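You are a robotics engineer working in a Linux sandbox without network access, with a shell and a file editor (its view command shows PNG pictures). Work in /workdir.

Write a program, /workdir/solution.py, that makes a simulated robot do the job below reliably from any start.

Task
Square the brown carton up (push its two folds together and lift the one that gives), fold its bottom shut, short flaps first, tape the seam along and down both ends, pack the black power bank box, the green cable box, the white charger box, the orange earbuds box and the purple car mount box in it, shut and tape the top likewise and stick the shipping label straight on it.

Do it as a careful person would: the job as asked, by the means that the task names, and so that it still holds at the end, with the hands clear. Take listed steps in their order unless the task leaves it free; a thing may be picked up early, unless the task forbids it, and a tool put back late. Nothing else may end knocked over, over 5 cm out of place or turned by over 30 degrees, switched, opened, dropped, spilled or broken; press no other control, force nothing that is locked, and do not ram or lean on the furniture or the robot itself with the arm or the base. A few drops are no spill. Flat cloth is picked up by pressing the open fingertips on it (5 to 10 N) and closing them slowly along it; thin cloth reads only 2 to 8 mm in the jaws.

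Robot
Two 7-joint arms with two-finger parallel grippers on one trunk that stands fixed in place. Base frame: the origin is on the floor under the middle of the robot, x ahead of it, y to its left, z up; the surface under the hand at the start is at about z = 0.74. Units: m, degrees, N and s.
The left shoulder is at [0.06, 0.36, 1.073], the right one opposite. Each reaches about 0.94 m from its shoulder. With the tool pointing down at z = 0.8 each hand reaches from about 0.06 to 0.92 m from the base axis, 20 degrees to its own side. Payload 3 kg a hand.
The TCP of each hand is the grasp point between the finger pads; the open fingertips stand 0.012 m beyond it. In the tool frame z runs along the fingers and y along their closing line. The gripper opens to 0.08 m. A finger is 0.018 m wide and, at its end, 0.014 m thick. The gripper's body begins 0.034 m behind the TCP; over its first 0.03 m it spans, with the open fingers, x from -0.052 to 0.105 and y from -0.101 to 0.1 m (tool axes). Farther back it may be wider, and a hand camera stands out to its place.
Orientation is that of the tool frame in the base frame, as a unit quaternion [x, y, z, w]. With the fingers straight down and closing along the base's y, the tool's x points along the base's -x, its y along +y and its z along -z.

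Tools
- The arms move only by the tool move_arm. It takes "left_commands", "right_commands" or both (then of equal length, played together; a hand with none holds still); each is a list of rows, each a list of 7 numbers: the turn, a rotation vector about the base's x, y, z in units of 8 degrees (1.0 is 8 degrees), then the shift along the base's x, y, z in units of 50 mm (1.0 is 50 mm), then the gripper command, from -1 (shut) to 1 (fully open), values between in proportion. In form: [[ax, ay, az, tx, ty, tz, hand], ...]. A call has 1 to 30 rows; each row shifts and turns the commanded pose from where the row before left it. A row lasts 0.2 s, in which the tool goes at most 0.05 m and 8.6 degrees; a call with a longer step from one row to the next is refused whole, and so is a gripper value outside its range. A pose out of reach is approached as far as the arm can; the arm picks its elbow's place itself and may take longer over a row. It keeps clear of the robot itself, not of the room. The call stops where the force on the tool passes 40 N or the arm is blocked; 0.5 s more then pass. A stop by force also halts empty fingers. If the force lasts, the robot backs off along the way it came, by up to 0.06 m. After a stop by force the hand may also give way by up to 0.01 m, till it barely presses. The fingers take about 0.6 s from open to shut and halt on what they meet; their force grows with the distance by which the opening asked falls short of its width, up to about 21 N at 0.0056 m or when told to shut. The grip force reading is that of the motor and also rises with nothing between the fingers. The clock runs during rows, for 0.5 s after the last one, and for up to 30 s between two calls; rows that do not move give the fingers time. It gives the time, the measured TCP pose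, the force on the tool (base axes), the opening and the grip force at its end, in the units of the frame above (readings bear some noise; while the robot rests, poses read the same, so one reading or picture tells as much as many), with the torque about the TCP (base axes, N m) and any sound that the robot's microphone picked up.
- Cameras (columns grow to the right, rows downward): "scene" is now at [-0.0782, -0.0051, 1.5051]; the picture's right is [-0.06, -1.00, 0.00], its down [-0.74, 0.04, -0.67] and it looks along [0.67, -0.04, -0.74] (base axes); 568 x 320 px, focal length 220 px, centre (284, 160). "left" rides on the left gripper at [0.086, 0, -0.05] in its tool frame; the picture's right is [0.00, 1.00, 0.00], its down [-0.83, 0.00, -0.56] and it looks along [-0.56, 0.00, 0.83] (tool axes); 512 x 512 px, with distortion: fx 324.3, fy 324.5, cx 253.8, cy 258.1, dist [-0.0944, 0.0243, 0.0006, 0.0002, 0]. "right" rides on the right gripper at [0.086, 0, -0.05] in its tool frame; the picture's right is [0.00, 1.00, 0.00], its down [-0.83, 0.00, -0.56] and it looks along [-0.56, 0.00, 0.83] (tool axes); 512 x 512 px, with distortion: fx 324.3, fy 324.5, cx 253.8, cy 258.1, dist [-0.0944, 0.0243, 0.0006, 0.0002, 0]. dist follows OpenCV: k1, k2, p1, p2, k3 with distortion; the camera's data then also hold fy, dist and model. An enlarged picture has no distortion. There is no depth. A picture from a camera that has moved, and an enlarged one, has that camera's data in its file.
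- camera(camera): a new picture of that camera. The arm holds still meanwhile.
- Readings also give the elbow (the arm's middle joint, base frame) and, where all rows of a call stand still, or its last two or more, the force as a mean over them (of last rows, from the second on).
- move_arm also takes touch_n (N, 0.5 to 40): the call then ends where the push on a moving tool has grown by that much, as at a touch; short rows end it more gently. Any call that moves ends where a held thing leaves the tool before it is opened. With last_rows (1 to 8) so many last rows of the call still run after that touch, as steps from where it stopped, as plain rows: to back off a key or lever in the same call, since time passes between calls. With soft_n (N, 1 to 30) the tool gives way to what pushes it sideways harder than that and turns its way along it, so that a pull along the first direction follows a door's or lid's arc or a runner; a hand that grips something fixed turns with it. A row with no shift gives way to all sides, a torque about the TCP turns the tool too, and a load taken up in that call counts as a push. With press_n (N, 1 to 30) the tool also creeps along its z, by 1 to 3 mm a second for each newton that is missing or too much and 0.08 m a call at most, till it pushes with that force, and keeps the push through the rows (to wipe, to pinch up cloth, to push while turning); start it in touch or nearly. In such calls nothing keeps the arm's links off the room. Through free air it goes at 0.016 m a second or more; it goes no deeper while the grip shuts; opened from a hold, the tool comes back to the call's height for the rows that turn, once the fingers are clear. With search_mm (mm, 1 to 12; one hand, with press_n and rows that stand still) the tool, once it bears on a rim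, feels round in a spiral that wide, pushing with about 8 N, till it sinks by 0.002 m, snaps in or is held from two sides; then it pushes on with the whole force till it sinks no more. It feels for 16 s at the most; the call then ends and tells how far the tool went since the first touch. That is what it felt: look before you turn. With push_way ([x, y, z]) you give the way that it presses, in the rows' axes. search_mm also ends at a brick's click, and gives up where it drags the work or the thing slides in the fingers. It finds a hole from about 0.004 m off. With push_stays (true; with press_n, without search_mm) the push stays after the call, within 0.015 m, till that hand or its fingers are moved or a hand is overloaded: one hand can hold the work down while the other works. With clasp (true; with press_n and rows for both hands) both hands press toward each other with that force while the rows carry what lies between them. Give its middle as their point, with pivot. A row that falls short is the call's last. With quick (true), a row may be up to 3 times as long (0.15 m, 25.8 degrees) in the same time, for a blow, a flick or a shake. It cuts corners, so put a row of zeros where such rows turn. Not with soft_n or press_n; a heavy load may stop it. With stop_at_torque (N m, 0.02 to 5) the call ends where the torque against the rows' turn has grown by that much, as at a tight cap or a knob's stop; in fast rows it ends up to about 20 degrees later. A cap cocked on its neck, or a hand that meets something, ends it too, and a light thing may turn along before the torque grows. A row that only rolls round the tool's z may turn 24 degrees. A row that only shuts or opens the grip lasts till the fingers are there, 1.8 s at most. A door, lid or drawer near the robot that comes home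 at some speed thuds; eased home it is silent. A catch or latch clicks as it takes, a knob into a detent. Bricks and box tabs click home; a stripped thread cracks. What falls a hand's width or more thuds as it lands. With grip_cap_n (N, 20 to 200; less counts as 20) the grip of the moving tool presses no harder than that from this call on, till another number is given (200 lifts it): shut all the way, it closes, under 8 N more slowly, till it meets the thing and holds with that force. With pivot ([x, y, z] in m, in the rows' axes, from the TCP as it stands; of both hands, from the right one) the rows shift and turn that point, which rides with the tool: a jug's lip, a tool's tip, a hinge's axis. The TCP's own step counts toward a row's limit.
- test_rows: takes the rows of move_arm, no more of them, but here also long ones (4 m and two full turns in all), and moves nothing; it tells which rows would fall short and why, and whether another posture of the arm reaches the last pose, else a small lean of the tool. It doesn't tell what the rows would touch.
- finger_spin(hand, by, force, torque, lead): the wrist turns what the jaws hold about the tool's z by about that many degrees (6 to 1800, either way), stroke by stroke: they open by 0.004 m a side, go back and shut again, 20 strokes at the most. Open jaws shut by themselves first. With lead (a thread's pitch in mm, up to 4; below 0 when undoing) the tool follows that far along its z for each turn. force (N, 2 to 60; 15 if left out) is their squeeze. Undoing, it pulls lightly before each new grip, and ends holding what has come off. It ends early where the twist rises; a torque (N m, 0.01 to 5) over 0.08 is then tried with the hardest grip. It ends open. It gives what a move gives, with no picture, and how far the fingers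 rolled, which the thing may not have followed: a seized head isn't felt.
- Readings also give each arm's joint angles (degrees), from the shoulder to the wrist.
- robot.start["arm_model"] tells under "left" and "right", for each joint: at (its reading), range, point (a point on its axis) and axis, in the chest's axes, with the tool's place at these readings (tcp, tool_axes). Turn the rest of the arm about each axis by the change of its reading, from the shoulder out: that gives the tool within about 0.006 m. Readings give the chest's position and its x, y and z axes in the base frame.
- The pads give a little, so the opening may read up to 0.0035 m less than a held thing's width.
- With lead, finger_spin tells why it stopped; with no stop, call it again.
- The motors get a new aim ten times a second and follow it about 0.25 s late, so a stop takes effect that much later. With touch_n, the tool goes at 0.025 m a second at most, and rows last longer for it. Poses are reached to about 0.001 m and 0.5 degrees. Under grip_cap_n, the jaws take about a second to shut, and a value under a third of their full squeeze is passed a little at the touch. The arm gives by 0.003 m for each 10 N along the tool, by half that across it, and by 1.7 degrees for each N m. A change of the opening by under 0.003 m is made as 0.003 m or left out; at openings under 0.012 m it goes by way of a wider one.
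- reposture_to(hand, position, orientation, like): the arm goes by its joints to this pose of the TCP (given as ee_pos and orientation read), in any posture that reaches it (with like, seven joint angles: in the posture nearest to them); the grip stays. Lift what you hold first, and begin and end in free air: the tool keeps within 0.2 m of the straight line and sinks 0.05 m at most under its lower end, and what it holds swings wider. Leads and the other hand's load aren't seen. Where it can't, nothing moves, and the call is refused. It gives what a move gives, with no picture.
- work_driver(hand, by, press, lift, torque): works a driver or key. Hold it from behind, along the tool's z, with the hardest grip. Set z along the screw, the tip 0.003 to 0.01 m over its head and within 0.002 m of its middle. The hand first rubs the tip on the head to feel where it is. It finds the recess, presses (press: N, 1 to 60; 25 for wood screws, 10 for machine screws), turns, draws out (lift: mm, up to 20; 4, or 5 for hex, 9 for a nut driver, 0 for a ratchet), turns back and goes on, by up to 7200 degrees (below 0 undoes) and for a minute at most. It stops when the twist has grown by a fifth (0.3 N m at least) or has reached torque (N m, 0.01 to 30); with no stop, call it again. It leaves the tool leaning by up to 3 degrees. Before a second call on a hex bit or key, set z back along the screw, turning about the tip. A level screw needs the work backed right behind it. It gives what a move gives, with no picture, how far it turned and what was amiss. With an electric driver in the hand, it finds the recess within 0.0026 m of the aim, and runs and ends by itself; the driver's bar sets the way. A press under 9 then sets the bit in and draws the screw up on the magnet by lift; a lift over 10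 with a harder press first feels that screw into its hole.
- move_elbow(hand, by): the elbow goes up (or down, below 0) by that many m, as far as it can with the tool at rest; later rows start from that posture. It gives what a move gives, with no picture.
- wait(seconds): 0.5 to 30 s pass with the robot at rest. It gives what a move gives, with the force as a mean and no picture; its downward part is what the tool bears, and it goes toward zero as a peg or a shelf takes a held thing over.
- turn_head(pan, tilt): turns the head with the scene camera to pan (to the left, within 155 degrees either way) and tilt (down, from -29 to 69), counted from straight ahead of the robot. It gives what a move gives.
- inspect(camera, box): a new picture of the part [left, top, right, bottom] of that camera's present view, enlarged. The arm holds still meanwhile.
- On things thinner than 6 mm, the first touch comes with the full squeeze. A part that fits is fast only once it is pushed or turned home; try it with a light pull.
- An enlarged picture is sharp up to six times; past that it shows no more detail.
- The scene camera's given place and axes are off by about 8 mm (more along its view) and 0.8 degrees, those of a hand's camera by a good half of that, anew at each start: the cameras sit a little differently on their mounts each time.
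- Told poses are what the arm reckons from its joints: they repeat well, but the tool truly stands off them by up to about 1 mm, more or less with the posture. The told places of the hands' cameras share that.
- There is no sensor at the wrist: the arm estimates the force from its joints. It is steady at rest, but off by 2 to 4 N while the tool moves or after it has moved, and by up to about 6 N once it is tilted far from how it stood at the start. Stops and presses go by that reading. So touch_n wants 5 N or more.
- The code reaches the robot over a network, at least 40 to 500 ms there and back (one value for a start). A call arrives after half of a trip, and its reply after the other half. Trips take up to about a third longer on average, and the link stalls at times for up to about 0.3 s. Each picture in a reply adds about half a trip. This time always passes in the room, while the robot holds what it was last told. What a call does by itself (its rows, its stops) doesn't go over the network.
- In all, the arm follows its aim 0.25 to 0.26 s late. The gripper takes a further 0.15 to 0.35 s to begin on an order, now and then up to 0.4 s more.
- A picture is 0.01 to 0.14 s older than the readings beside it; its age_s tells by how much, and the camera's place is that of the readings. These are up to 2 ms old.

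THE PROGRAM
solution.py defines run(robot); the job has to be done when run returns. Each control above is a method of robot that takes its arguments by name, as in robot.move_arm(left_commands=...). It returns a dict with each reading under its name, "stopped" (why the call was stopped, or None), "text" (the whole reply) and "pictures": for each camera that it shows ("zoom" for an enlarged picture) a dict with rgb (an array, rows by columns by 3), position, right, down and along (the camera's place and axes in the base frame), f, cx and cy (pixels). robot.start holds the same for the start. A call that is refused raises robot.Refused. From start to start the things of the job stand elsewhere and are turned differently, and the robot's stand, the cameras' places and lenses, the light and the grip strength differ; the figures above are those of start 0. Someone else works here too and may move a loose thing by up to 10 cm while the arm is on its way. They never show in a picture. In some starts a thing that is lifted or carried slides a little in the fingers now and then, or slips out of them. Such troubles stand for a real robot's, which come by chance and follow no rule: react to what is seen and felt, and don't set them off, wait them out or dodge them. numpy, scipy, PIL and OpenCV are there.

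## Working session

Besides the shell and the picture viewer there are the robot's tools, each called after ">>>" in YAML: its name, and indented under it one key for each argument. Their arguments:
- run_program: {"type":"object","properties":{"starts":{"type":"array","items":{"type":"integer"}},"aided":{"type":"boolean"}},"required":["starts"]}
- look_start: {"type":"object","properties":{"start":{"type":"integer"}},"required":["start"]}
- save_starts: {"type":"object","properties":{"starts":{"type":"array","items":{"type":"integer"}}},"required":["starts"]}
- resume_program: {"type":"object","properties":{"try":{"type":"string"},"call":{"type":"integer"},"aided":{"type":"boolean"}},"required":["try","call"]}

Start 0 reads:
time: 0.0
left_ee_pos: [0.4728, 0.3622, 0.9997]
left_orientation: [0.0, 1.0, 0.0, 0.0]
left_contact_force: [0.0, 0.0, 0.0]
left_moment: [0.0, 0.0, 0.0]
left_finger_gap: 0.08
left_grasp_force: 0.2
left_joint angles: [-2.9, -17.8, 2.6, 149.2, 1.0, 48.6, -1.1]
left_elbow: [0.042, 0.355, 1.3991]
right_ee_pos: [0.5218, -0.0975, 1.0853]
right_orientation: [0.0, 1.0, 0.0, 0.0]
right_contact_force: [0.0, 0.0, 0.0]
right_moment: [0.0, 0.0, 0.0]
right_finger_gap: 0.08
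right_grasp_force: 0.1
right_joint angles: [22.6, -3.4, 6.8, 120.5, 0.5, 63.0, 29.3]
right_elbow: [0.1141, -0.327, 1.3932]
chest position: [0.0001, -0.0, 1.0731]
chest axes: [[1.0, 0.0, 0.0], [0.0, 1.0, 0.0], [0.0, 0.0, 1.0]]
head pan, tilt: [-3.4, 47.9]
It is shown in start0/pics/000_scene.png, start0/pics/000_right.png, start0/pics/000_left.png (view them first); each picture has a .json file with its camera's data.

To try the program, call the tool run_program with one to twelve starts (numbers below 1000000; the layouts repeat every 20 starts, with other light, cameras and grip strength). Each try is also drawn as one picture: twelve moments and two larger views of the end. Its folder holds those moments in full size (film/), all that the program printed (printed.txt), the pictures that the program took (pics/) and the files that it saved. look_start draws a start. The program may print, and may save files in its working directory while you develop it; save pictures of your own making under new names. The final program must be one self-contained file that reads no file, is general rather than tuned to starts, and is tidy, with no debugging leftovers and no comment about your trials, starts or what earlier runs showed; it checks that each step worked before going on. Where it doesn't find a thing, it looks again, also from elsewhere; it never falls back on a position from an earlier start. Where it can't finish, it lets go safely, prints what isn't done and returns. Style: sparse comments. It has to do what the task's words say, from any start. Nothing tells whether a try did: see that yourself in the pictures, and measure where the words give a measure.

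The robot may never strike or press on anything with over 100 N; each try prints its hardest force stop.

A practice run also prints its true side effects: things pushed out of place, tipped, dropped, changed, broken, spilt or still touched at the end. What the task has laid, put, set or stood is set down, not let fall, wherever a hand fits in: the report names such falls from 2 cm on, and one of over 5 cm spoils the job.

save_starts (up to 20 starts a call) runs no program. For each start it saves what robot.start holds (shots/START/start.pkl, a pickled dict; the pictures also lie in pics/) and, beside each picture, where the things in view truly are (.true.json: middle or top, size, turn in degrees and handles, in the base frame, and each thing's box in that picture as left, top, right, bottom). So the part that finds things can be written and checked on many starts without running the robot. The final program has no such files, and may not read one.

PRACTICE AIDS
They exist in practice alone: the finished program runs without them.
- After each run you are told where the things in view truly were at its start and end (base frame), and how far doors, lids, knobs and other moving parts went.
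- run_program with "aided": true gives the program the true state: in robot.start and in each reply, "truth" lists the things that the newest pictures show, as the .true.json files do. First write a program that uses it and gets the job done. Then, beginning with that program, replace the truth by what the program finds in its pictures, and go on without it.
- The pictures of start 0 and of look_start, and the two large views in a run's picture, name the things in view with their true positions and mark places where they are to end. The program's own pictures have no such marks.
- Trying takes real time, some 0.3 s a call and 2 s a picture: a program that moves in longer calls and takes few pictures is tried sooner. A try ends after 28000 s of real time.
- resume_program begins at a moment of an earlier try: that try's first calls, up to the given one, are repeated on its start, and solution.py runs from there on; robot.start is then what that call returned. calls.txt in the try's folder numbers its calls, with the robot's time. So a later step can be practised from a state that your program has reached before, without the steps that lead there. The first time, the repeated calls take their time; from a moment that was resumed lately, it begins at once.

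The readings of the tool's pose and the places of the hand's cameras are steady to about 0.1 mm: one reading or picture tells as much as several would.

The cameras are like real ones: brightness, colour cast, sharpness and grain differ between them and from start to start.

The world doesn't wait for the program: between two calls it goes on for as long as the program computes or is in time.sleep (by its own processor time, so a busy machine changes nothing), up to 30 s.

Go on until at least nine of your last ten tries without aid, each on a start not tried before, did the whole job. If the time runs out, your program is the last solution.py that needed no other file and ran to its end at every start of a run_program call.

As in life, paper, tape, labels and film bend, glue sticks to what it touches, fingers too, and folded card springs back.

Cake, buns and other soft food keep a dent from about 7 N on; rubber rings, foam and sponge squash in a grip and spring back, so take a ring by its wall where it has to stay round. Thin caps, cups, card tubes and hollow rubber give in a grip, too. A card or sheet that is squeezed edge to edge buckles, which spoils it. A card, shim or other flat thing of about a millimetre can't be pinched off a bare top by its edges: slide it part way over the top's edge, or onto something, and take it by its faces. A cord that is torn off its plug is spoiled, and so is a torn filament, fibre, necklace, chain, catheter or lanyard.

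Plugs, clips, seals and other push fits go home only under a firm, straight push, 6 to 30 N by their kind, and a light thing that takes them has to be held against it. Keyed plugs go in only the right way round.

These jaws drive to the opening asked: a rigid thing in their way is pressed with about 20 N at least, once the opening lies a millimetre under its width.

```bash
cd /workdir; ls -laR . | head -50; nproc; free -g; python3 -c "import numpy, scipy, cv2, PIL; print(numpy.__version__, scipy.__version__, cv2.__version__, PIL.__version__)"; python3 --version
```

```text
.:
total 16
drwxr-xr-x  4 agent agent 4096 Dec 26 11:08 .
drwxr-xr-x 22 root  root  4096 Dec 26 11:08 ..
drwxr-xr-x  2 agent agent 4096 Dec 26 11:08 pics
drwxr-xr-x  3 agent agent 4096 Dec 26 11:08 start0

./pics:
total 8
drwxr-xr-x 2 agent agent 4096 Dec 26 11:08 .
drwxr-xr-x 4 agent agent 4096 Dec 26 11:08 ..

./start0:
total 12
drwxr-xr-x 3 agent agent 4096 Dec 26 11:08 .
drwxr-xr-x 4 agent agent 4096 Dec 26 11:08 ..
drwxr-xr-x 2 agent agent 4096 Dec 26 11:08 pics

./start0/pics:
total 1008
drwxr-xr-x 2 agent agent   4096 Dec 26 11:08 .
drwxr-xr-x 3 agent agent   4096 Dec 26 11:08 ..
-rw-r--r-- 1 agent agent    273 Jan  1  1970 000_left.json
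-rw-r--r-- 1 agent agent 345964 Jan  1  1970 000_left.png
-rw-r--r-- 1 agent agent    274 Jan  1  1970 000_right.json
-rw-r--r-- 1 agent agent 367420 Jan  1  1970 000_right.png
-rw-r--r-- 1 agent agent    199 Jan  1  1970 000_scene.json
-rw-r--r-- 1 agent agent 293484 Jan  1  1970 000_scene.png
2
               total        used        free      shared  buff/cache   available
Mem:               3           0           3           0           0           3
Swap:              0           0           0
2.3.5 1.16.1 4.12.0 12.3.0
Python 3.13.15
```

View /workdir/start0/pics/000_scene.png

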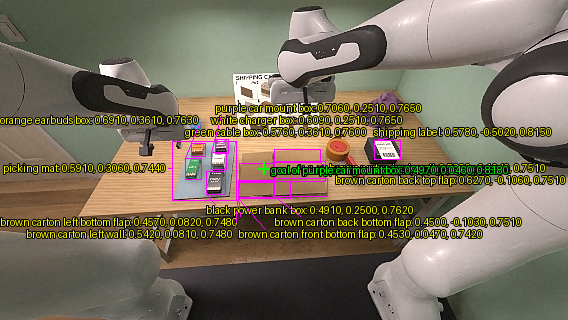

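View /workdir/start0/pics/000_right.png

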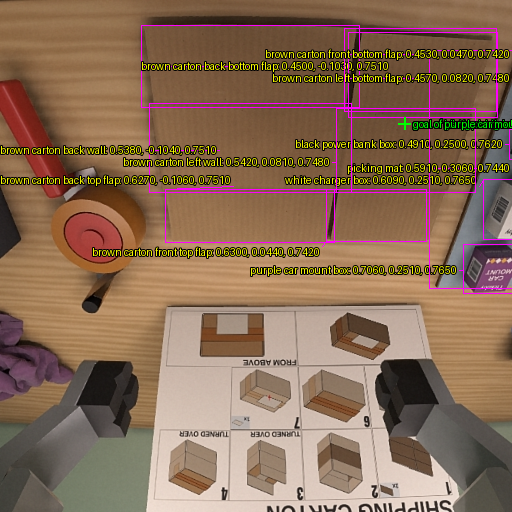

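View /workdir/start0/pics/000_left.png

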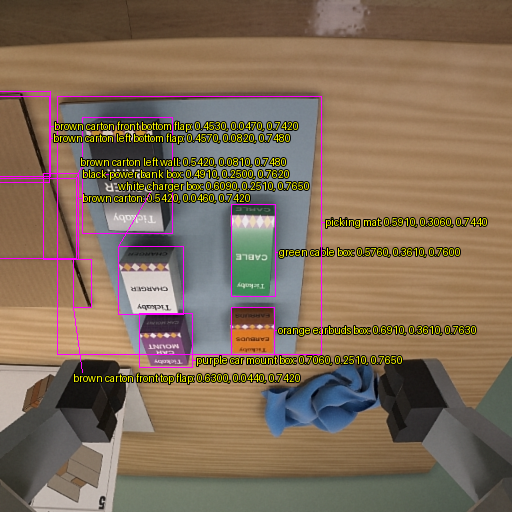

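>>> save_starts:
  starts: [0,1,2,3,4,5,6,7,8,9,10,11,12,13,14,15,16,17,18,19]

```text
shots/0: start.pkl, pics/000_scene.true.json, pics/000_right.true.json, pics/000_left.true.json
shots/1: start.pkl, pics/000_scene.true.json, pics/000_right.true.json, pics/000_left.true.json
shots/2: start.pkl, pics/000_scene.true.json, pics/000_right.true.json, pics/000_left.true.json
shots/3: start.pkl, pics/000_scene.true.json, pics/000_right.true.json, pics/000_left.true.json
shots/4: start.pkl, pics/000_scene.true.json, pics/000_right.true.json, pics/000_left.true.json
shots/5: start.pkl, pics/000_scene.true.json, pics/000_right.true.json, pics/000_left.true.json
shots/6: start.pkl, pics/000_scene.true.json, pics/000_right.true.json, pics/000_left.true.json
shots/7: start.pkl, pics/000_scene.true.json, pics/000_right.true.json, pics/000_left.true.json
shots/8: start.pkl, pics/000_scene.true.json, pics/000_right.true.json, pics/000_left.true.json
shots/9: start.pkl, pics/000_scene.true.json, pics/000_right.true.json, pics/000_left.true.json
shots/10: start.pkl, pics/000_scene.true.json, pics/000_right.true.json, pics/000_left.true.json
shots/11: start.pkl, pics/000_scene.true.json, pics/000_right.true.json, pics/000_left.true.json
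shots/12: start.pkl, pics/000_scene.true.json, pics/000_right.true.json, pics/000_left.true.json
shots/13: start.pkl, pics/000_scene.true.json, pics/000_right.true.json, pics/000_left.true.json
shots/14: start.pkl, pics/000_scene.true.json, pics/000_right.true.json, pics/000_left.true.json
shots/15: start.pkl, pics/000_scene.true.json, pics/000_right.true.json, pics/000_left.true.json
shots/16: start.pkl, pics/000_scene.true.json, pics/000_right.true.json, pics/000_left.true.json
shots/17: start.pkl, pics/000_scene.true.json, pics/000_right.true.json, pics/000_left.true.json
shots/18: start.pkl, pics/000_scene.true.json, pics/000_right.true.json, pics/000_left.true.json
shots/19: start.pkl, pics/000_scene.true.json, pics/000_right.true.json, pics/000_left.true.json
```

>>> look_start:
  start: 1

```text
time: 0.0
left_ee_pos: [0.5055, 0.3437, 1.0566]
left_orientation: [0.0, 1.0, 0.001, -0.001]
left_contact_force: [0.0, 0.0, 0.0]
left_moment: [0.0, 0.0, 0.0]
left_finger_gap: 0.08
left_grasp_force: 0.1
left_joint angles: [1.3, -16.5, 0.8, 138.8, 0.2, 57.7, 1.9]
left_elbow: [0.049, 0.3589, 1.3989]
right_ee_pos: [0.4934, -0.1522, 1.0551]
right_orientation: [0.001, 1.0, 0.0, 0.0]
right_contact_force: [0.0, 0.0, 0.0]
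right_moment: [0.0, 0.0, 0.0]
right_finger_gap: 0.08
right_grasp_force: 0.1
right_joint angles: [20.0, -10.4, 5.4, 132.8, 1.2, 57.6, 24.8]
right_elbow: [0.0798, -0.3448, 1.3989]
chest position: [0.0002, 0.0001, 1.0729]
chest axes: [[1.0, 0.0, 0.0], [0.0, 1.0, 0.0], [0.0, 0.0, 1.0]]
head pan, tilt: [-7.6, 53.2]
pictures: runs/002_start1/pics/000_scene.png, runs/002_start1/pics/000_right.png, runs/002_start1/pics/000_left.png
```

```bash
cd /workdir; cat start0/pics/*.json
```

```text
{"position": [0.3865, 0.3632, 1.0495], "right": [0.0003, 1.0, 0.0003], "down": [0.8272, -0.0004, 0.5619], "along": [0.5619, 0.0001, -0.8272], "f": 324.3, "cx": 253.8, "cy": 258.1, "fy": 324.5, "dist": [-0.0944, 0.0243, 0.0006, 0.0002, 0], "model": "radial", "age_s": 0.048}{"position": [0.4351, -0.0967, 1.1358], "right": [0.0003, 1.0, 0.0004], "down": [0.8269, -0.0005, 0.5622], "along": [0.5622, 0.0001, -0.8269], "f": 324.3, "cx": 253.8, "cy": 258.1, "fy": 324.5, "dist": [-0.0944, 0.0243, 0.0006, 0.0002, 0], "model": "radial", "age_s": 0.032}{"position": [-0.0782, -0.0051, 1.5051], "right": [-0.0596, -0.9982, 0.0], "down": [-0.7408, 0.0442, -0.6702], "along": [0.6691, -0.04, -0.7421], "f": 220.4, "cx": 284.0, "cy": 160.0, "age_s": 0.051}
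```

```bash
cd /workdir; python3 -c "
import json
d=json.load(open('shots/0/pics/000_scene.true.json'))
print(type(d))
for t in (d if isinstance(d,list) else d.items()): print(t)
"; python3 -c "
import pickle
d=pickle.load(open('shots/0/start.pkl','rb'))
for k,v in d.items():
    if k=='pictures':
        for c,p in v.items(): print(c,{a:(b if a!='rgb' else b.shape) for a,b in p.items()})
    else: print(k,v)
"
```

```text
<class 'dict'>
('time_s', 0.0)
('things', [{'name': 'brown carton', 'centre': [0.542, 0.046, 0.742], 'size': [0.22, 0.101, 0.004], 'yaw': -91.0, 'tilt': 0, 'foot_top_z': [0.74, 0.743]}, {'name': 'black power bank box', 'centre': [0.491, 0.25, 0.762], 'size': [0.056, 0.1, 0.028], 'yaw': -92.0, 'tilt': 0, 'foot_top_z': [0.748, 0.776], 'box': [206, 171, 225, 194]}, {'name': 'brown carton inside', 'top': [0.497, 0.046, 0.818], 'size': [0.208, 0.138], 'yaw': -91.0}, {'name': 'green cable box', 'centre': [0.576, 0.361, 0.76], 'size': [0.042, 0.1, 0.024], 'yaw': -92.0, 'tilt': 0, 'foot_top_z': [0.748, 0.772], 'box': [185, 158, 201, 179]}, {'name': 'white charger box', 'centre': [0.609, 0.251, 0.765], 'size': [0.052, 0.07, 0.034], 'yaw': -90.0, 'tilt': 0, 'foot_top_z': [0.748, 0.782], 'box': [211, 152, 226, 169]}, {'name': 'orange earbuds box', 'centre': [0.691, 0.361, 0.763], 'size': [0.052, 0.052, 0.03], 'yaw': -90.0, 'tilt': 0, 'foot_top_z': [0.748, 0.778], 'box': [191, 143, 205, 156]}, {'name': 'purple car mount box', 'centre': [0.706, 0.251, 0.765], 'size': [0.05, 0.062, 0.034], 'yaw': -88.0, 'tilt': 0, 'foot_top_z': [0.748, 0.782], 'box': [215, 139, 228, 153]}, {'name': 'shipping label', 'centre': [0.578, -0.502, 0.815], 'size': [0.076, 0.114, 0.0], 'yaw': -92.0, 'tilt': 0, 'foot_top_z': [0.814, 0.816], 'box': [374, 140, 400, 159]}, {'name': 'picking mat',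 'centre': [0.591, 0.306, 0.744], 'size': [0.23, 0.33, 0.008], 'yaw': -90.0, 'tilt': 0, 'foot_top_z': [0.74, 0.748], 'box': [172, 141, 236, 200]}, {'name': 'brown carton back wall', 'centre': [0.538, -0.104, 0.751], 'moves': 'turns', 'axis': [-1.0, 0.02, 0.0], 'pivot': [0.536, -0.214, 0.749], 'now': 178.0, 'shut_open': [90.0, 0.0], 'box': [273, 161, 325, 181]}, {'name': 'brown carton back bottom flap', 'centre': [0.45, -0.103, 0.751], 'handles': [[0.419, -0.138, 0.751]], 'moves': 'turns', 'axis': [-0.02, -1.0, 0.0], 'pivot': [0.488, -0.103, 0.751], 'now': 0.0, 'shut_open': [90.0, 0.0], 'box': [274, 178, 327, 196]}, {'name': 'brown carton back top flap', 'centre': [0.627, -0.106, 0.751], 'handles': [[0.657, -0.107, 0.751]], 'moves': 'turns', 'axis': [0.02, 1.0, 0.0], 'pivot': [0.589, -0.105, 0.751], 'now': 0.0, 'shut_open': [90.0, 0.0], 'box': [274, 149, 320, 162]}, {'name': 'brown carton left bottom flap', 'centre': [0.457, 0.082, 0.748], 'handles': [[0.427, 0.059, 0.749]], 'moves': 'turns', 'axis': [-0.02, -1.0, 0.03], 'pivot': [0.496, 0.082, 0.748], 'now': 0.0, 'shut_open': [90.0, 0.0], 'box': [238, 180, 273, 197]}, {'name': 'brown carton front bottom flap', 'centre': [0.453, 0.047, 0.742], 'handles': [[0.424, 0.084, 0.742]], 'moves': 'turns', 'axis': [0.02, 1.0, 0.0], 'pivot': [0.491, 0.047, 0.742], 'now': 0.0, 'shut_open': [90.0, 0.0], 'box': [238, 181, 290, 198]}, {'name': 'brown carton left wall', 'centre': [0.542, 0.081, 0.748], 'moves': 'turns', 'axis': [-1.0, 0.02, 0.0], 'pivot': [0.541, 0.006, 0.749], 'now': 2.0, 'shut_open': [90.0, 0.0], 'box': [239, 163, 274, 182]}, {'name': 'brown carton front top flap', 'centre': [0.63, 0.044, 0.742], 'handles': [[0.66, 0.043, 0.742]], 'moves': 'turns', 'axis': [-0.02, -1.0, 0.0], 'pivot': [0.592, 0.044, 0.742], 'now': 0.0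, 'shut_open': [90.0, 0.0]}])
stopped None
text time: 0.0
left_ee_pos: [0.4728, 0.3622, 0.9997]
left_orientation: [0.0, 1.0, 0.0, 0.0]
left_contact_force: [0.0, 0.0, 0.0]
left_moment: [0.0, 0.0, 0.0]
left_finger_gap: 0.08
left_grasp_force: 0.2
left_joint angles: [-2.9, -17.8, 2.6, 149.2, 1.0, 48.6, -1.1]
left_elbow: [0.042, 0.355, 1.3991]
right_ee_pos: [0.5218, -0.0975, 1.0853]
right_orientation: [0.0, 1.0, 0.0, 0.0]
right_contact_force: [0.0, 0.0, 0.0]
right_moment: [0.0, 0.0, 0.0]
right_finger_gap: 0.08
right_grasp_force: 0.1
right_joint angles: [22.6, -3.4, 6.8, 120.5, 0.5, 63.0, 29.3]
right_elbow: [0.1141, -0.327, 1.3932]
chest position: [0.0001, -0.0, 1.0731]
chest axes: [[1.0, 0.0, 0.0], [0.0, 1.0, 0.0], [0.0, 0.0, 1.0]]
head pan, tilt: [-3.4, 47.9]
time 0.0
left_ee_pos [0.4728, 0.3622, 0.9997]
left_orientation [0.0, 1.0, 0.0, 0.0]
left_contact_force [0.0, 0.0, 0.0]
left_moment [0.0, 0.0, 0.0]
left_finger_gap 0.08
left_grasp_force 0.2
left_joint angles [-2.9, -17.8, 2.6, 149.2, 1.0, 48.6, -1.1]
left_elbow [0.042, 0.355, 1.3991]
right_ee_pos [0.5218, -0.0975, 1.0853]
right_orientation [0.0, 1.0, 0.0, 0.0]
right_contact_force [0.0, 0.0, 0.0]
right_moment [0.0, 0.0, 0.0]
right_finger_gap 0.08
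right_grasp_force 0.1
right_joint angles [22.6, -3.4, 6.8, 120.5, 0.5, 63.0, 29.3]
right_elbow [0.1141, -0.327, 1.3932]
chest position [0.0001, -0.0, 1.0731]
chest axes [[1.0, 0.0, 0.0], [0.0, 1.0, 0.0], [0.0, 0.0, 1.0]]
head pan, tilt [-3.4, 47.9]
scene {'position': array([-0.0782, -0.0051,  1.5051]), 'right': array([-0.0596, -0.9982,  0.    ]), 'down': array([-0.7408,  0.0442, -0.6702]), 'along': array([ 0.6691, -0.04  , -0.7421]), 'f': 220.4, 'cx': 284.0, 'cy': 160.0, 'age_s': 0.051, 'rgb': (320, 568, 3)}
right {'position': array([ 0.4351, -0.0967,  1.1358]), 'right': array([3.e-04, 1.e+00, 4.e-04]), 'down': array([ 8.269e-01, -5.000e-04,  5.622e-01]), 'along': array([ 5.622e-01,  1.000e-04, -8.269e-01]), 'f': 324.3, 'cx': 253.8, 'cy': 258.1, 'fy': 324.5, 'dist': array([-0.0944,  0.0243,  0.0006,  0.0002,  0.    ]), 'model': 'radial', 'age_s': 0.032, 'rgb': (512, 512, 3)}
left {'position': array([0.3865, 0.3632, 1.0495]), 'right': array([3.e-04, 1.e+00, 3.e-04]), 'down': array([ 8.272e-01, -4.000e-04,  5.619e-01]), 'along': array([ 5.619e-01,  1.000e-04, -8.272e-01]), 'f': 324.3, 'cx': 253.8, 'cy': 258.1, 'fy': 324.5, 'dist': array([-0.0944,  0.0243,  0.0006,  0.0002,  0.    ]), 'model': 'radial', 'age_s': 0.048, 'rgb': (512, 512, 3)}
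arm_model {'left': {'at': [-2.9, -17.76, 2.57, 149.2, 1.04, 48.59, -1.14], 'range': [[-164.0, 164.0], [-99.0, 99.0], [-164.0, 164.0], [6.0, 174.0], [-164.0, 164.0], [-33.0, 179.0], [-209.0, 119.0]], 'point': [[0.06, 0.36, 0.0], [0.06, 0.36, 0.0], [-0.0363, 0.3551, 0.3009], [0.0423, 0.3554, 0.3261], [0.3847, 0.3607, 0.1337], [0.3847, 0.3607, 0.1337], [0.4726, 0.3625, 0.0267]], 'axis': [[0.0, 0.0, -1.0], [-0.0505, 0.9987, 0.0], [0.3047, 0.0154, -0.9523], [-0.0078, 0.9999, 0.0137], [-0.7494, -0.0149, 0.6619], [-0.0198, 0.9998, 0.0001], [0.0006, -0.0001, 1.0]], 'slides': [False, False, False, False, False, False, False], 'tcp': [0.4726, 0.3625, -0.0733], 'tool_axes': [[-1.0, 0.0, 0.0006], [0.0, 1.0, 0.0001], [-0.0006, 0.0001, -1.0]]}, 'right': {'at': [22.65, -3.44, 6.84, 120.45, 0.46, 62.95, 29.28], 'range': [[-164.0, 164.0], [-99.0, 99.0], [-164.0, 164.0], [6.0, 174.0], [-164.0, 164.0], [-33.0, 179.0], [-209.0, 119.0]], 'point': [[0.06, -0.36, 0.0], [0.06, -0.36, 0.0], [0.0425, -0.3673, 0.3154], [0.1142, -0.3268, 0.3203], [0.445, -0.1407, 0.2193], [0.445, -0.1407, 0.2193], [0.5217, -0.0976, 0.1123]], 'axis': [[0.0, 0.0, 1.0], [-0.3851, 0.9229, 0.0], [-0.0554, -0.0231, 0.9982], [-0.492, 0.8706, -0.0071], [0.777, 0.4354, -0.4546], [-0.4888, 0.8724, -0.0001], [0.0001, 0.0, -1.0]], 'slides': [False, False, False, False, False, False, False], 'tcp': [0.5218, -0.0976, 0.0123], 'tool_axes': [[-1.0, 0.0003, -0.0001], [0.0003, 1.0, 0.0], [0.0001, 0.0, -1.0]]}}
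```

View /workdir/runs/002_start1/pics/000_scene.png

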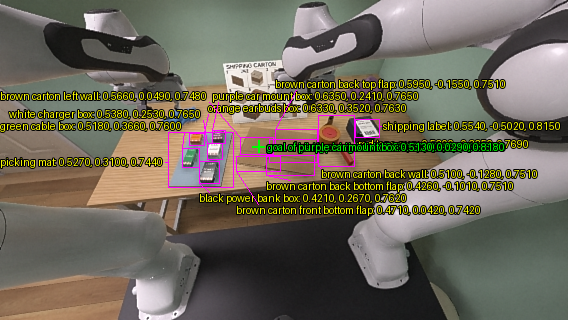

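```bash
cd /workdir; mkdir -p tmp; cat > tmp/tab.py <<'E'
import json,pickle,numpy as np
from PIL import Image
for s in range(20):
    T={}
    for c in ['scene','left','right']:
        for t in json.load(open(f'shots/{s}/pics/000_{c}.true.json'))['things']: T[t['name']]=t
    print('---',s)
    for n,t in T.items():
        if 'moves' in t: continue
        print('   ',n,t.get('centre',t.get('top')),t['size'],t['yaw'])
ims=[pickle.load(open(f'shots/{s}/start.pkl','rb'))['pictures'] for s in range(20)]
for k in range(2):
    W=Image.new('RGB',(568*3,320*4))
    for i in range(10):
        W.paste(Image.fromarray(ims[k*10+i]['scene']['rgb']),(568*(i%3),320*(i//3)))
    W.save(f'tmp/sheet{k}.png')
E
python3 tmp/tab.py
```

```text
--- 0
    brown carton [0.542, 0.046, 0.742] [0.22, 0.101, 0.004] -91.0
    black power bank box [0.491, 0.25, 0.762] [0.056, 0.1, 0.028] -92.0
    brown carton inside [0.497, 0.046, 0.818] [0.208, 0.138] -91.0
    green cable box [0.576, 0.361, 0.76] [0.042, 0.1, 0.024] -92.0
    white charger box [0.609, 0.251, 0.765] [0.052, 0.07, 0.034] -90.0
    orange earbuds box [0.691, 0.361, 0.763] [0.052, 0.052, 0.03] -90.0
    purple car mount box [0.706, 0.251, 0.765] [0.05, 0.062, 0.034] -88.0
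    shipping label [0.578, -0.502, 0.815] [0.076, 0.114, 0.0] -92.0
    picking mat [0.591, 0.306, 0.744] [0.23, 0.33, 0.008] -90.0
--- 1
    brown carton [0.556, 0.015, 0.742] [0.22, 0.101, 0.004] -108.0
    black power bank box [0.421, 0.267, 0.762] [0.056, 0.1, 0.028] -99.0
    brown carton inside [0.513, 0.029, 0.818] [0.208, 0.138] -108.0
    green cable box [0.518, 0.366, 0.76] [0.042, 0.1, 0.024] -99.0
    white charger box [0.538, 0.253, 0.765] [0.052, 0.07, 0.034] -97.0
    orange earbuds box [0.633, 0.352, 0.763] [0.052, 0.052, 0.03] -97.0
    purple car mount box [0.635, 0.241, 0.765] [0.05, 0.062, 0.034] -95.0
    shipping label [0.554, -0.502, 0.815] [0.076, 0.114, 0.0] -86.0
    picking mat [0.527, 0.31, 0.744] [0.23, 0.33, 0.008] -97.0
    red tape gun [0.53, -0.335, 0.769] [0.307, 0.125, 0.058] 10.0
--- 2
    brown carton [0.605, 0.14, 0.742] [0.22, 0.101, 0.004] -90.0
    black power bank box [0.535, 0.35, 0.762] [0.056, 0.1, 0.028] -92.0
    brown carton inside [0.56, 0.14, 0.818] [0.208, 0.138] -90.0
    green cable box [0.62, 0.46, 0.76] [0.042, 0.1, 0.024] -92.0
    white charger box [0.653, 0.35, 0.765] [0.052, 0.07, 0.034] -90.0
    orange earbuds box [0.735, 0.46, 0.763] [0.052, 0.052, 0.03] -90.0
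    purple car mount box [0.75, 0.35, 0.765] [0.05, 0.062, 0.034] -88.0
    shipping label [0.624, -0.395, 0.815] [0.076, 0.114, 0.0] -90.0
--- 3
    brown carton [0.609, -0.03, 0.742] [0.22, 0.101, 0.004] -91.0
    black power bank box [0.485, 0.192, 0.762] [0.056, 0.1, 0.028] -90.0
    brown carton inside [0.565, -0.03, 0.818] [0.208, 0.138] -91.0
    green cable box [0.566, 0.305, 0.76] [0.042, 0.1, 0.024] -90.0
    white charger box [0.603, 0.197, 0.765] [0.052, 0.07, 0.034] -88.0
    orange earbuds box [0.681, 0.309, 0.763] [0.052, 0.052, 0.03] -88.0
    purple car mount box [0.7, 0.2, 0.765] [0.05, 0.062, 0.034] -86.0
    shipping label [0.598, -0.551, 0.815] [0.076, 0.114, 0.0] -96.0
    picking mat [0.583, 0.251, 0.744] [0.23, 0.33, 0.008] -88.0
    red tape gun [0.596, -0.371, 0.769] [0.307, 0.125, 0.058] 13.0
--- 4
    brown carton [0.655, 0.14, 0.742] [0.22, 0.101, 0.004] -90.0
    black power bank box [0.585, 0.35, 0.762] [0.056, 0.1, 0.028] -92.0
    brown carton inside [0.61, 0.14, 0.818] [0.208, 0.138] -90.0
    green cable box [0.67, 0.46, 0.76] [0.042, 0.1, 0.024] -92.0
    white charger box [0.703, 0.35, 0.765] [0.052, 0.07, 0.034] -90.0
    orange earbuds box [0.785, 0.46, 0.763] [0.052, 0.052, 0.03] -90.0
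    purple car mount box [0.8, 0.35, 0.765] [0.05, 0.062, 0.034] -88.0
    shipping label [0.674, -0.395, 0.815] [0.076, 0.114, 0.0] -90.0
    red tape gun [0.68, -0.235, 0.769] [0.307, 0.125, 0.058] 10.0
--- 5
    brown carton [0.476, 0.013, 0.742] [0.22, 0.101, 0.004] -89.0
    black power bank box [0.438, 0.255, 0.762] [0.056, 0.1, 0.028] -96.0
    brown carton inside [0.432, 0.012, 0.818] [0.208, 0.138] -89.0
    green cable box [0.531, 0.358, 0.76] [0.042, 0.1, 0.024] -96.0
    white charger box [0.556, 0.246, 0.765] [0.052, 0.07, 0.034] -94.0
    orange earbuds box [0.646, 0.35, 0.763] [0.052, 0.052, 0.03] -94.0
    purple car mount box [0.653, 0.239, 0.765] [0.05, 0.062, 0.034] -92.0
    shipping label [0.508, -0.497, 0.815] [0.076, 0.114, 0.0] -89.0
    leaflet [0.84, -0.035, 0.873] [0.42, 0.193, 0.265] -90.0
    picking mat [0.542, 0.303, 0.744] [0.23, 0.33, 0.008] -94.0
    red tape gun [0.523, -0.318, 0.769] [0.307, 0.125, 0.058] 6.0
--- 6
    brown carton [0.607, 0.154, 0.742] [0.22, 0.101, 0.004] -84.0
    black power bank box [0.588, 0.354, 0.762] [0.056, 0.1, 0.028] -93.0
    brown carton inside [0.563, 0.15, 0.818] [0.208, 0.138] -84.0
    green cable box [0.676, 0.463, 0.76] [0.042, 0.1, 0.024] -93.0
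    white charger box [0.706, 0.352, 0.765] [0.052, 0.07, 0.034] -91.0
    orange earbuds box [0.791, 0.46, 0.763] [0.052, 0.052, 0.03] -91.0
    purple car mount box [0.803, 0.35, 0.765] [0.05, 0.062, 0.034] -89.0
    shipping label [0.693, -0.403, 0.815] [0.076, 0.114, 0.0] -85.0
--- 7
    brown carton [0.601, 0.043, 0.742] [0.22, 0.101, 0.004] -86.0
    black power bank box [0.525, 0.261, 0.762] [0.056, 0.1, 0.028] -97.0
    brown carton inside [0.556, 0.04, 0.818] [0.208, 0.138] -86.0
    green cable box [0.62, 0.362, 0.76] [0.042, 0.1, 0.024] -97.0
    white charger box [0.642, 0.249, 0.765] [0.052, 0.07, 0.034] -95.0
    orange earbuds box [0.735, 0.351, 0.763] [0.052, 0.052, 0.03] -95.0
    purple car mount box [0.739, 0.24, 0.765] [0.05, 0.062, 0.034] -93.0
    shipping label [0.623, -0.502, 0.815] [0.076, 0.114, 0.0] -92.0
    picking mat [0.63, 0.306, 0.744] [0.23, 0.33, 0.008] -95.0
    red tape gun [0.639, -0.301, 0.769] [0.307, 0.125, 0.058] 8.0
--- 8
    brown carton [0.516, 0.012, 0.742] [0.22, 0.101, 0.004] -88.0
    black power bank box [0.475, 0.264, 0.762] [0.056, 0.1, 0.028] -99.0
    brown carton inside [0.471, 0.011, 0.818] [0.208, 0.138] -88.0
    green cable box [0.573, 0.362, 0.76] [0.042, 0.1, 0.024] -99.0
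    white charger box [0.592, 0.249, 0.765] [0.052, 0.07, 0.034] -97.0
    orange earbuds box [0.687, 0.347, 0.763] [0.052, 0.052, 0.03] -97.0
    purple car mount box [0.688, 0.236, 0.765] [0.05, 0.062, 0.034] -95.0
    shipping label [0.574, -0.495, 0.815] [0.076, 0.114, 0.0] -90.0
    red tape gun [0.593, -0.332, 0.769] [0.307, 0.125, 0.058] 11.0
    picking mat [0.581, 0.306, 0.744] [0.23, 0.33, 0.008] -97.0
    label feeder [0.6, -0.495, 0.777] [0.12, 0.118, 0.075] -90.0
    leaflet [0.89, -0.035, 0.873] [0.42, 0.193, 0.265] -90.0
--- 9
    brown carton [0.553, 0.175, 0.742] [0.22, 0.101, 0.004] -111.0
    black power bank box [0.484, 0.393, 0.762] [0.056, 0.1, 0.028] -89.0
    brown carton inside [0.511, 0.191, 0.818] [0.208, 0.138] -111.0
    green cable box [0.564, 0.507, 0.76] [0.042, 0.1, 0.024] -89.0
    white charger box [0.602, 0.399, 0.765] [0.052, 0.07, 0.034] -87.0
    orange earbuds box [0.679, 0.513, 0.763] [0.052, 0.052, 0.03] -87.0
    purple car mount box [0.699, 0.404, 0.765] [0.05, 0.062, 0.034] -85.0
    shipping label [0.557, -0.355, 0.815] [0.076, 0.114, 0.0] -83.0
    red tape gun [0.568, -0.194, 0.769] [0.307, 0.125, 0.058] 5.0
--- 10
    brown carton [0.501, 0.016, 0.742] [0.22, 0.101, 0.004] -105.0
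    black power bank box [0.427, 0.241, 0.762] [0.056, 0.1, 0.028] -87.0
    brown carton inside [0.458, 0.027, 0.818] [0.208, 0.138] -105.0
    green cable box [0.502, 0.358, 0.76] [0.042, 0.1, 0.024] -87.0
    white charger box [0.545, 0.251, 0.765] [0.052, 0.07, 0.034] -85.0
    orange earbuds box [0.617, 0.367, 0.763] [0.052, 0.052, 0.03] -85.0
    purple car mount box [0.641, 0.259, 0.765] [0.05, 0.062, 0.034] -83.0
    shipping label [0.519, -0.503, 0.815] [0.076, 0.114, 0.0] -92.0
    red tape gun [0.531, -0.335, 0.769] [0.307, 0.125, 0.058] 7.0
    picking mat [0.522, 0.304, 0.744] [0.23, 0.33, 0.008] -85.0
--- 11
    brown carton [0.605, 0.09, 0.742] [0.22, 0.101, 0.004] -90.0
    black power bank box [0.535, 0.3, 0.762] [0.056, 0.1, 0.028] -92.0
    brown carton inside [0.56, 0.09, 0.818] [0.208, 0.138] -90.0
    green cable box [0.62, 0.41, 0.76] [0.042, 0.1, 0.024] -92.0
    white charger box [0.653, 0.3, 0.765] [0.052, 0.07, 0.034] -90.0
    orange earbuds box [0.735, 0.41, 0.763] [0.052, 0.052, 0.03] -90.0
    purple car mount box [0.75, 0.3, 0.765] [0.05, 0.062, 0.034] -88.0
    shipping label [0.624, -0.445, 0.815] [0.076, 0.114, 0.0] -90.0
    picking mat [0.635, 0.355, 0.744] [0.23, 0.33, 0.008] -90.0
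--- 12
    brown carton [0.467, 0.088, 0.742] [0.22, 0.101, 0.004] -93.0
    black power bank box [0.444, 0.297, 0.762] [0.056, 0.1, 0.028] -92.0
    brown carton inside [0.423, 0.09, 0.818] [0.208, 0.138] -93.0
    green cable box [0.529, 0.408, 0.76] [0.042, 0.1, 0.024] -92.0
    white charger box [0.562, 0.298, 0.765] [0.052, 0.07, 0.034] -90.0
    orange earbuds box [0.644, 0.409, 0.763] [0.052, 0.052, 0.03] -90.0
    purple car mount box [0.659, 0.299, 0.765] [0.05, 0.062, 0.034] -88.0
    shipping label [0.569, -0.451, 0.815] [0.076, 0.114, 0.0] -86.0
    leaflet [0.84, 0.015, 0.873] [0.42, 0.193, 0.265] -90.0
    red tape gun [0.523, -0.262, 0.769] [0.307, 0.125, 0.058] 8.0
--- 13
    black power bank box [0.385, 0.25, 0.762] [0.056, 0.1, 0.028] -92.0
    brown carton inside [0.443, 0.027, 0.818] [0.208, 0.138] -84.0
    green cable box [0.47, 0.36, 0.76] [0.042, 0.1, 0.024] -92.0
    white charger box [0.503, 0.25, 0.765] [0.052, 0.07, 0.034] -90.0
    orange earbuds box [0.585, 0.36, 0.763] [0.052, 0.052, 0.03] -90.0
    purple car mount box [0.6, 0.25, 0.765] [0.05, 0.062, 0.034] -88.0
    shipping label [0.484, -0.496, 0.815] [0.076, 0.114, 0.0] -92.0
    picking mat [0.485, 0.305, 0.744] [0.23, 0.33, 0.008] -90.0
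    red tape gun [0.485, -0.319, 0.769] [0.307, 0.125, 0.058] 8.0
    leaflet [0.79, -0.035, 0.873] [0.42, 0.193, 0.265] -90.0Traceback (most recent call last):
  File "/workdir/tmp/tab.py", line 10, in <module>
    print('   ',n,t.get('centre',t.get('top')),t['size'],t['yaw'])
                                               ~^^^^^^^^
KeyError: 'size'
```

View /workdir/tmp/sheet0.png

```text
The path /workdir/tmp/sheet0.png does not exist. Please provide a valid path.
```

```bash
cd /workdir; cat > tmp/tab.py <<'E'
import json,pickle,numpy as np
from PIL import Image
for s in range(20):
    T={}
    for c in ['scene','left','right']:
        for t in json.load(open(f'shots/{s}/pics/000_{c}.true.json'))['things']: T[t['name']]=t
    o=f'{s}: '
    for n in ['brown carton','picking mat','red tape gun','shipping label','label feeder','leaflet']:
        if n in T: t=T[n]; o+=f" {n.split()[-1]} {t.get('centre')[:2]} {t.get('yaw')}"
    print(o)
    for n,t in T.items():
        if 'moves' not in t and 'size' not in t: print('    ',t)
    if s in(8,): 
        for n,t in T.items():
            if 'gun' in n or 'feeder' in n or 'leaf' in n: print(t)
ims=[pickle.load(open(f'shots/{s}/start.pkl','rb'))['pictures'] for s in range(20)]
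for k in range(2):
    W=Image.new('RGB',(568*3,320*4))
    for i in range(10):
        W.paste(Image.fromarray(ims[k*10+i]['scene']['rgb']),(568*(i%3),320*(i//3)))
    W.save(f'tmp/sheet{k}.png')
E
python3 tmp/tab.py
```

```text
0:  carton [0.542, 0.046] -91.0 mat [0.591, 0.306] -90.0 label [0.578, -0.502] -92.0
1:  carton [0.556, 0.015] -108.0 mat [0.527, 0.31] -97.0 gun [0.53, -0.335] 10.0 label [0.554, -0.502] -86.0
2:  carton [0.605, 0.14] -90.0 label [0.624, -0.395] -90.0
3:  carton [0.609, -0.03] -91.0 mat [0.583, 0.251] -88.0 gun [0.596, -0.371] 13.0 label [0.598, -0.551] -96.0
4:  carton [0.655, 0.14] -90.0 gun [0.68, -0.235] 10.0 label [0.674, -0.395] -90.0
5:  carton [0.476, 0.013] -89.0 mat [0.542, 0.303] -94.0 gun [0.523, -0.318] 6.0 label [0.508, -0.497] -89.0 leaflet [0.84, -0.035] -90.0
6:  carton [0.607, 0.154] -84.0 label [0.693, -0.403] -85.0
7:  carton [0.601, 0.043] -86.0 mat [0.63, 0.306] -95.0 gun [0.639, -0.301] 8.0 label [0.623, -0.502] -92.0
8:  carton [0.516, 0.012] -88.0 mat [0.581, 0.306] -97.0 gun [0.593, -0.332] 11.0 label [0.574, -0.495] -90.0 feeder [0.6, -0.495] -90.0 leaflet [0.89, -0.035] -90.0
{'name': 'red tape gun', 'centre': [0.593, -0.332, 0.769], 'size': [0.307, 0.125, 0.058], 'yaw': 11.0, 'tilt': 0, 'foot_top_z': [0.74, 0.798], 'handles': [[0.504, -0.366, 0.769]], 'box': [10, -11, 214, 299]}
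{'name': 'label feeder', 'centre': [0.6, -0.495, 0.777], 'size': [0.12, 0.118, 0.075], 'yaw': -90.0, 'tilt': 0, 'foot_top_z': [0.74, 0.815], 'box': [-15, 67, 46, 225]}
{'name': 'leaflet', 'centre': [0.89, -0.035, 0.873], 'size': [0.42, 0.193, 0.265], 'yaw': -90.0, 'tilt': 0, 'foot_top_z': [0.74, 1.005], 'box': [227, 293, 523, 528]}
9:  carton [0.553, 0.175] -111.0 gun [0.568, -0.194] 5.0 label [0.557, -0.355] -83.0
10:  carton [0.501, 0.016] -105.0 mat [0.522, 0.304] -85.0 gun [0.531, -0.335] 7.0 label [0.519, -0.503] -92.0
11:  carton [0.605, 0.09] -90.0 mat [0.635, 0.355] -90.0 label [0.624, -0.445] -90.0
12:  carton [0.467, 0.088] -93.0 gun [0.523, -0.262] 8.0 label [0.569, -0.451] -86.0 leaflet [0.84, 0.015] -90.0
13:  mat [0.485, 0.305] -90.0 gun [0.485, -0.319] 8.0 label [0.484, -0.496] -92.0 leaflet [0.79, -0.035] -90.0
     {'name': 'blue polishing cloth', 'centre': [0.758, 0.474, 0.758], 'corners': [[0.686, 0.528, 0.743], [0.757, 0.373, 0.741], [0.85, 0.42, 0.749], [0.812, 0.554, 0.741]], 'top_z': 0.798, 'own_corners': [[0.699, 0.547, 0.749], [0.737, 0.465, 0.741], [0.746, 0.419, 0.744], [0.812, 0.554, 0.741]], 'lies_open': 0.26}
14:  carton [0.538, 0.192] -106.0 mat [0.58, 0.45] -92.0 label [0.562, -0.358] -82.0 leaflet [0.89, 0.115] -90.0
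15:  carton [0.595, 0.192] -89.0 gun [0.633, -0.176] 8.0 label [0.624, -0.345] -90.0
16:  carton [0.455, 0.04] -90.0 label [0.474, -0.495] -90.0
17:  carton [0.401, 0.025] -65.0 mat [0.498, 0.307] -92.0 gun [0.499, -0.308] 12.0 label [0.479, -0.507] -83.0 leaflet [0.79, -0.035] -90.0
18:  carton [0.698, 0.043] -81.0 mat [0.69, 0.308] -88.0 gun [0.691, -0.31] 8.0 label [0.674, -0.495] -90.0
19:  carton [0.484, 0.021] -81.0 mat [0.53, 0.306] -89.0 gun [0.539, -0.305] 11.0 label [0.5, -0.502] -88.0
```

View /workdir/tmp/sheet0.png

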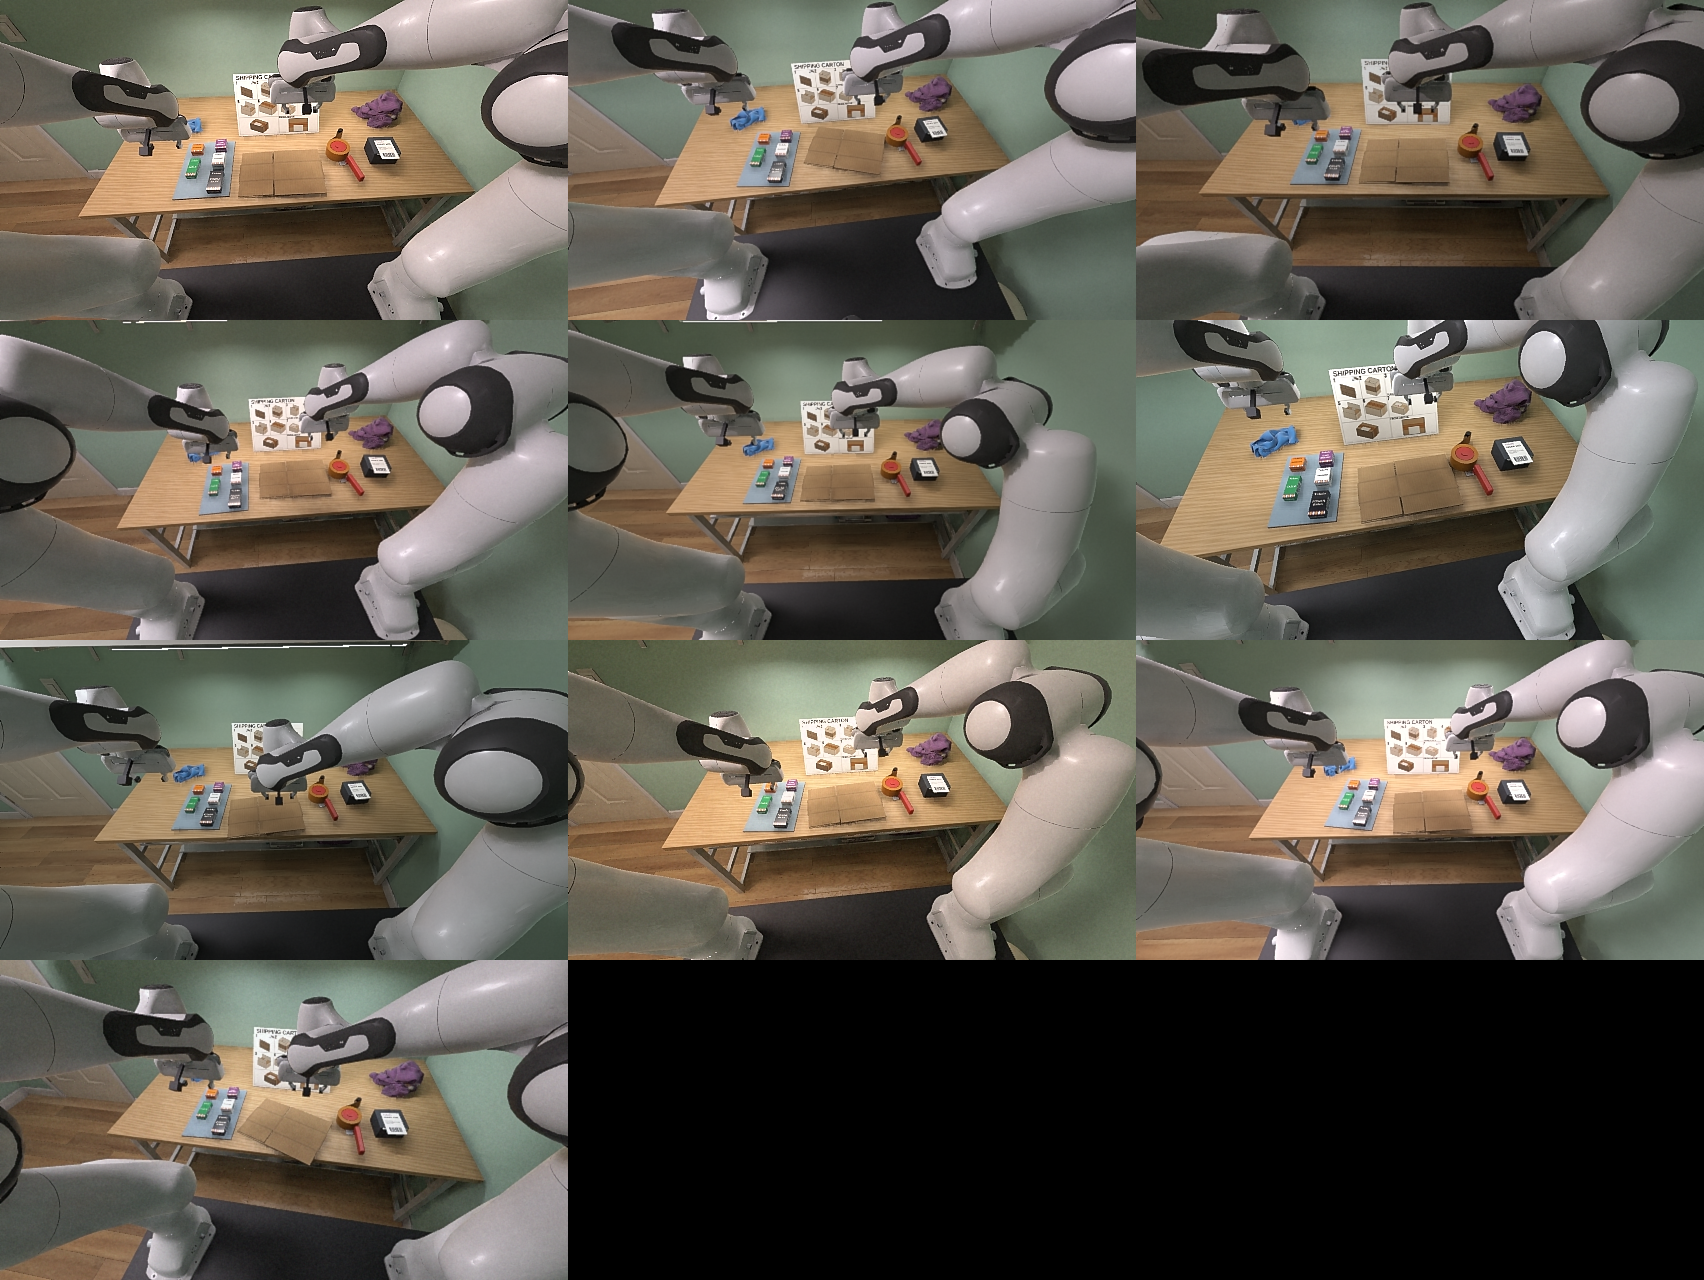

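```bash
cd /workdir; cat > solution.py <<'E'
import numpy as np, os, sys
from scipy.spatial.transform import Rotation as R
from PIL import Image
def run(robot):
    print(os.getcwd(), os.listdir('.'), sys.path, os.path.exists('/workdir/tmp'))
    print([m for m in dir(robot) if not m.startswith('_')])
    st={'r':robot.start}
    def pose(h): return np.array(st['r'][h+'_ee_pos']), R.from_quat(st['r'][h+'_orientation'])
    def go(h,p,q=None,g=1):
        p0,q0=pose(h)
        if q is None: q=q0
        d=np.array(p)-p0; w=(q*q0.inv()).as_rotvec(degrees=True)
        n=int(max(1,np.ceil(np.linalg.norm(d)/0.045),np.ceil(np.linalg.norm(w)/8)))
        st['r']=robot.move_arm(**{h+'_commands':[list(w/n/8)+list(d/n/0.05)+[g]]*n})
        print(st['r']['text'], list(st['r']['pictures']))
    print(robot.start['truth'])
    D=R.from_quat([0,1,0,0])
    go('right',[0.55,-0.3,1.2],D)
    r=robot.inspect(camera='scene',box=[225,65,330,145]); print(r['text'], r.keys())
    go('left',[0.62,-0.03+0.1,1.0],R.from_euler('y',-35,degrees=True)*D)
    r=robot.camera(camera='left')
    go('left',[0.47,0.36,1.1],D)
    go('right',[0.50,-0.33,0.95],D)
    r=robot.camera(camera='right')
    go('right',[0.50,-0.5,0.95],D)
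    r=robot.camera(camera='right')
E
```

```text
(no output)
```

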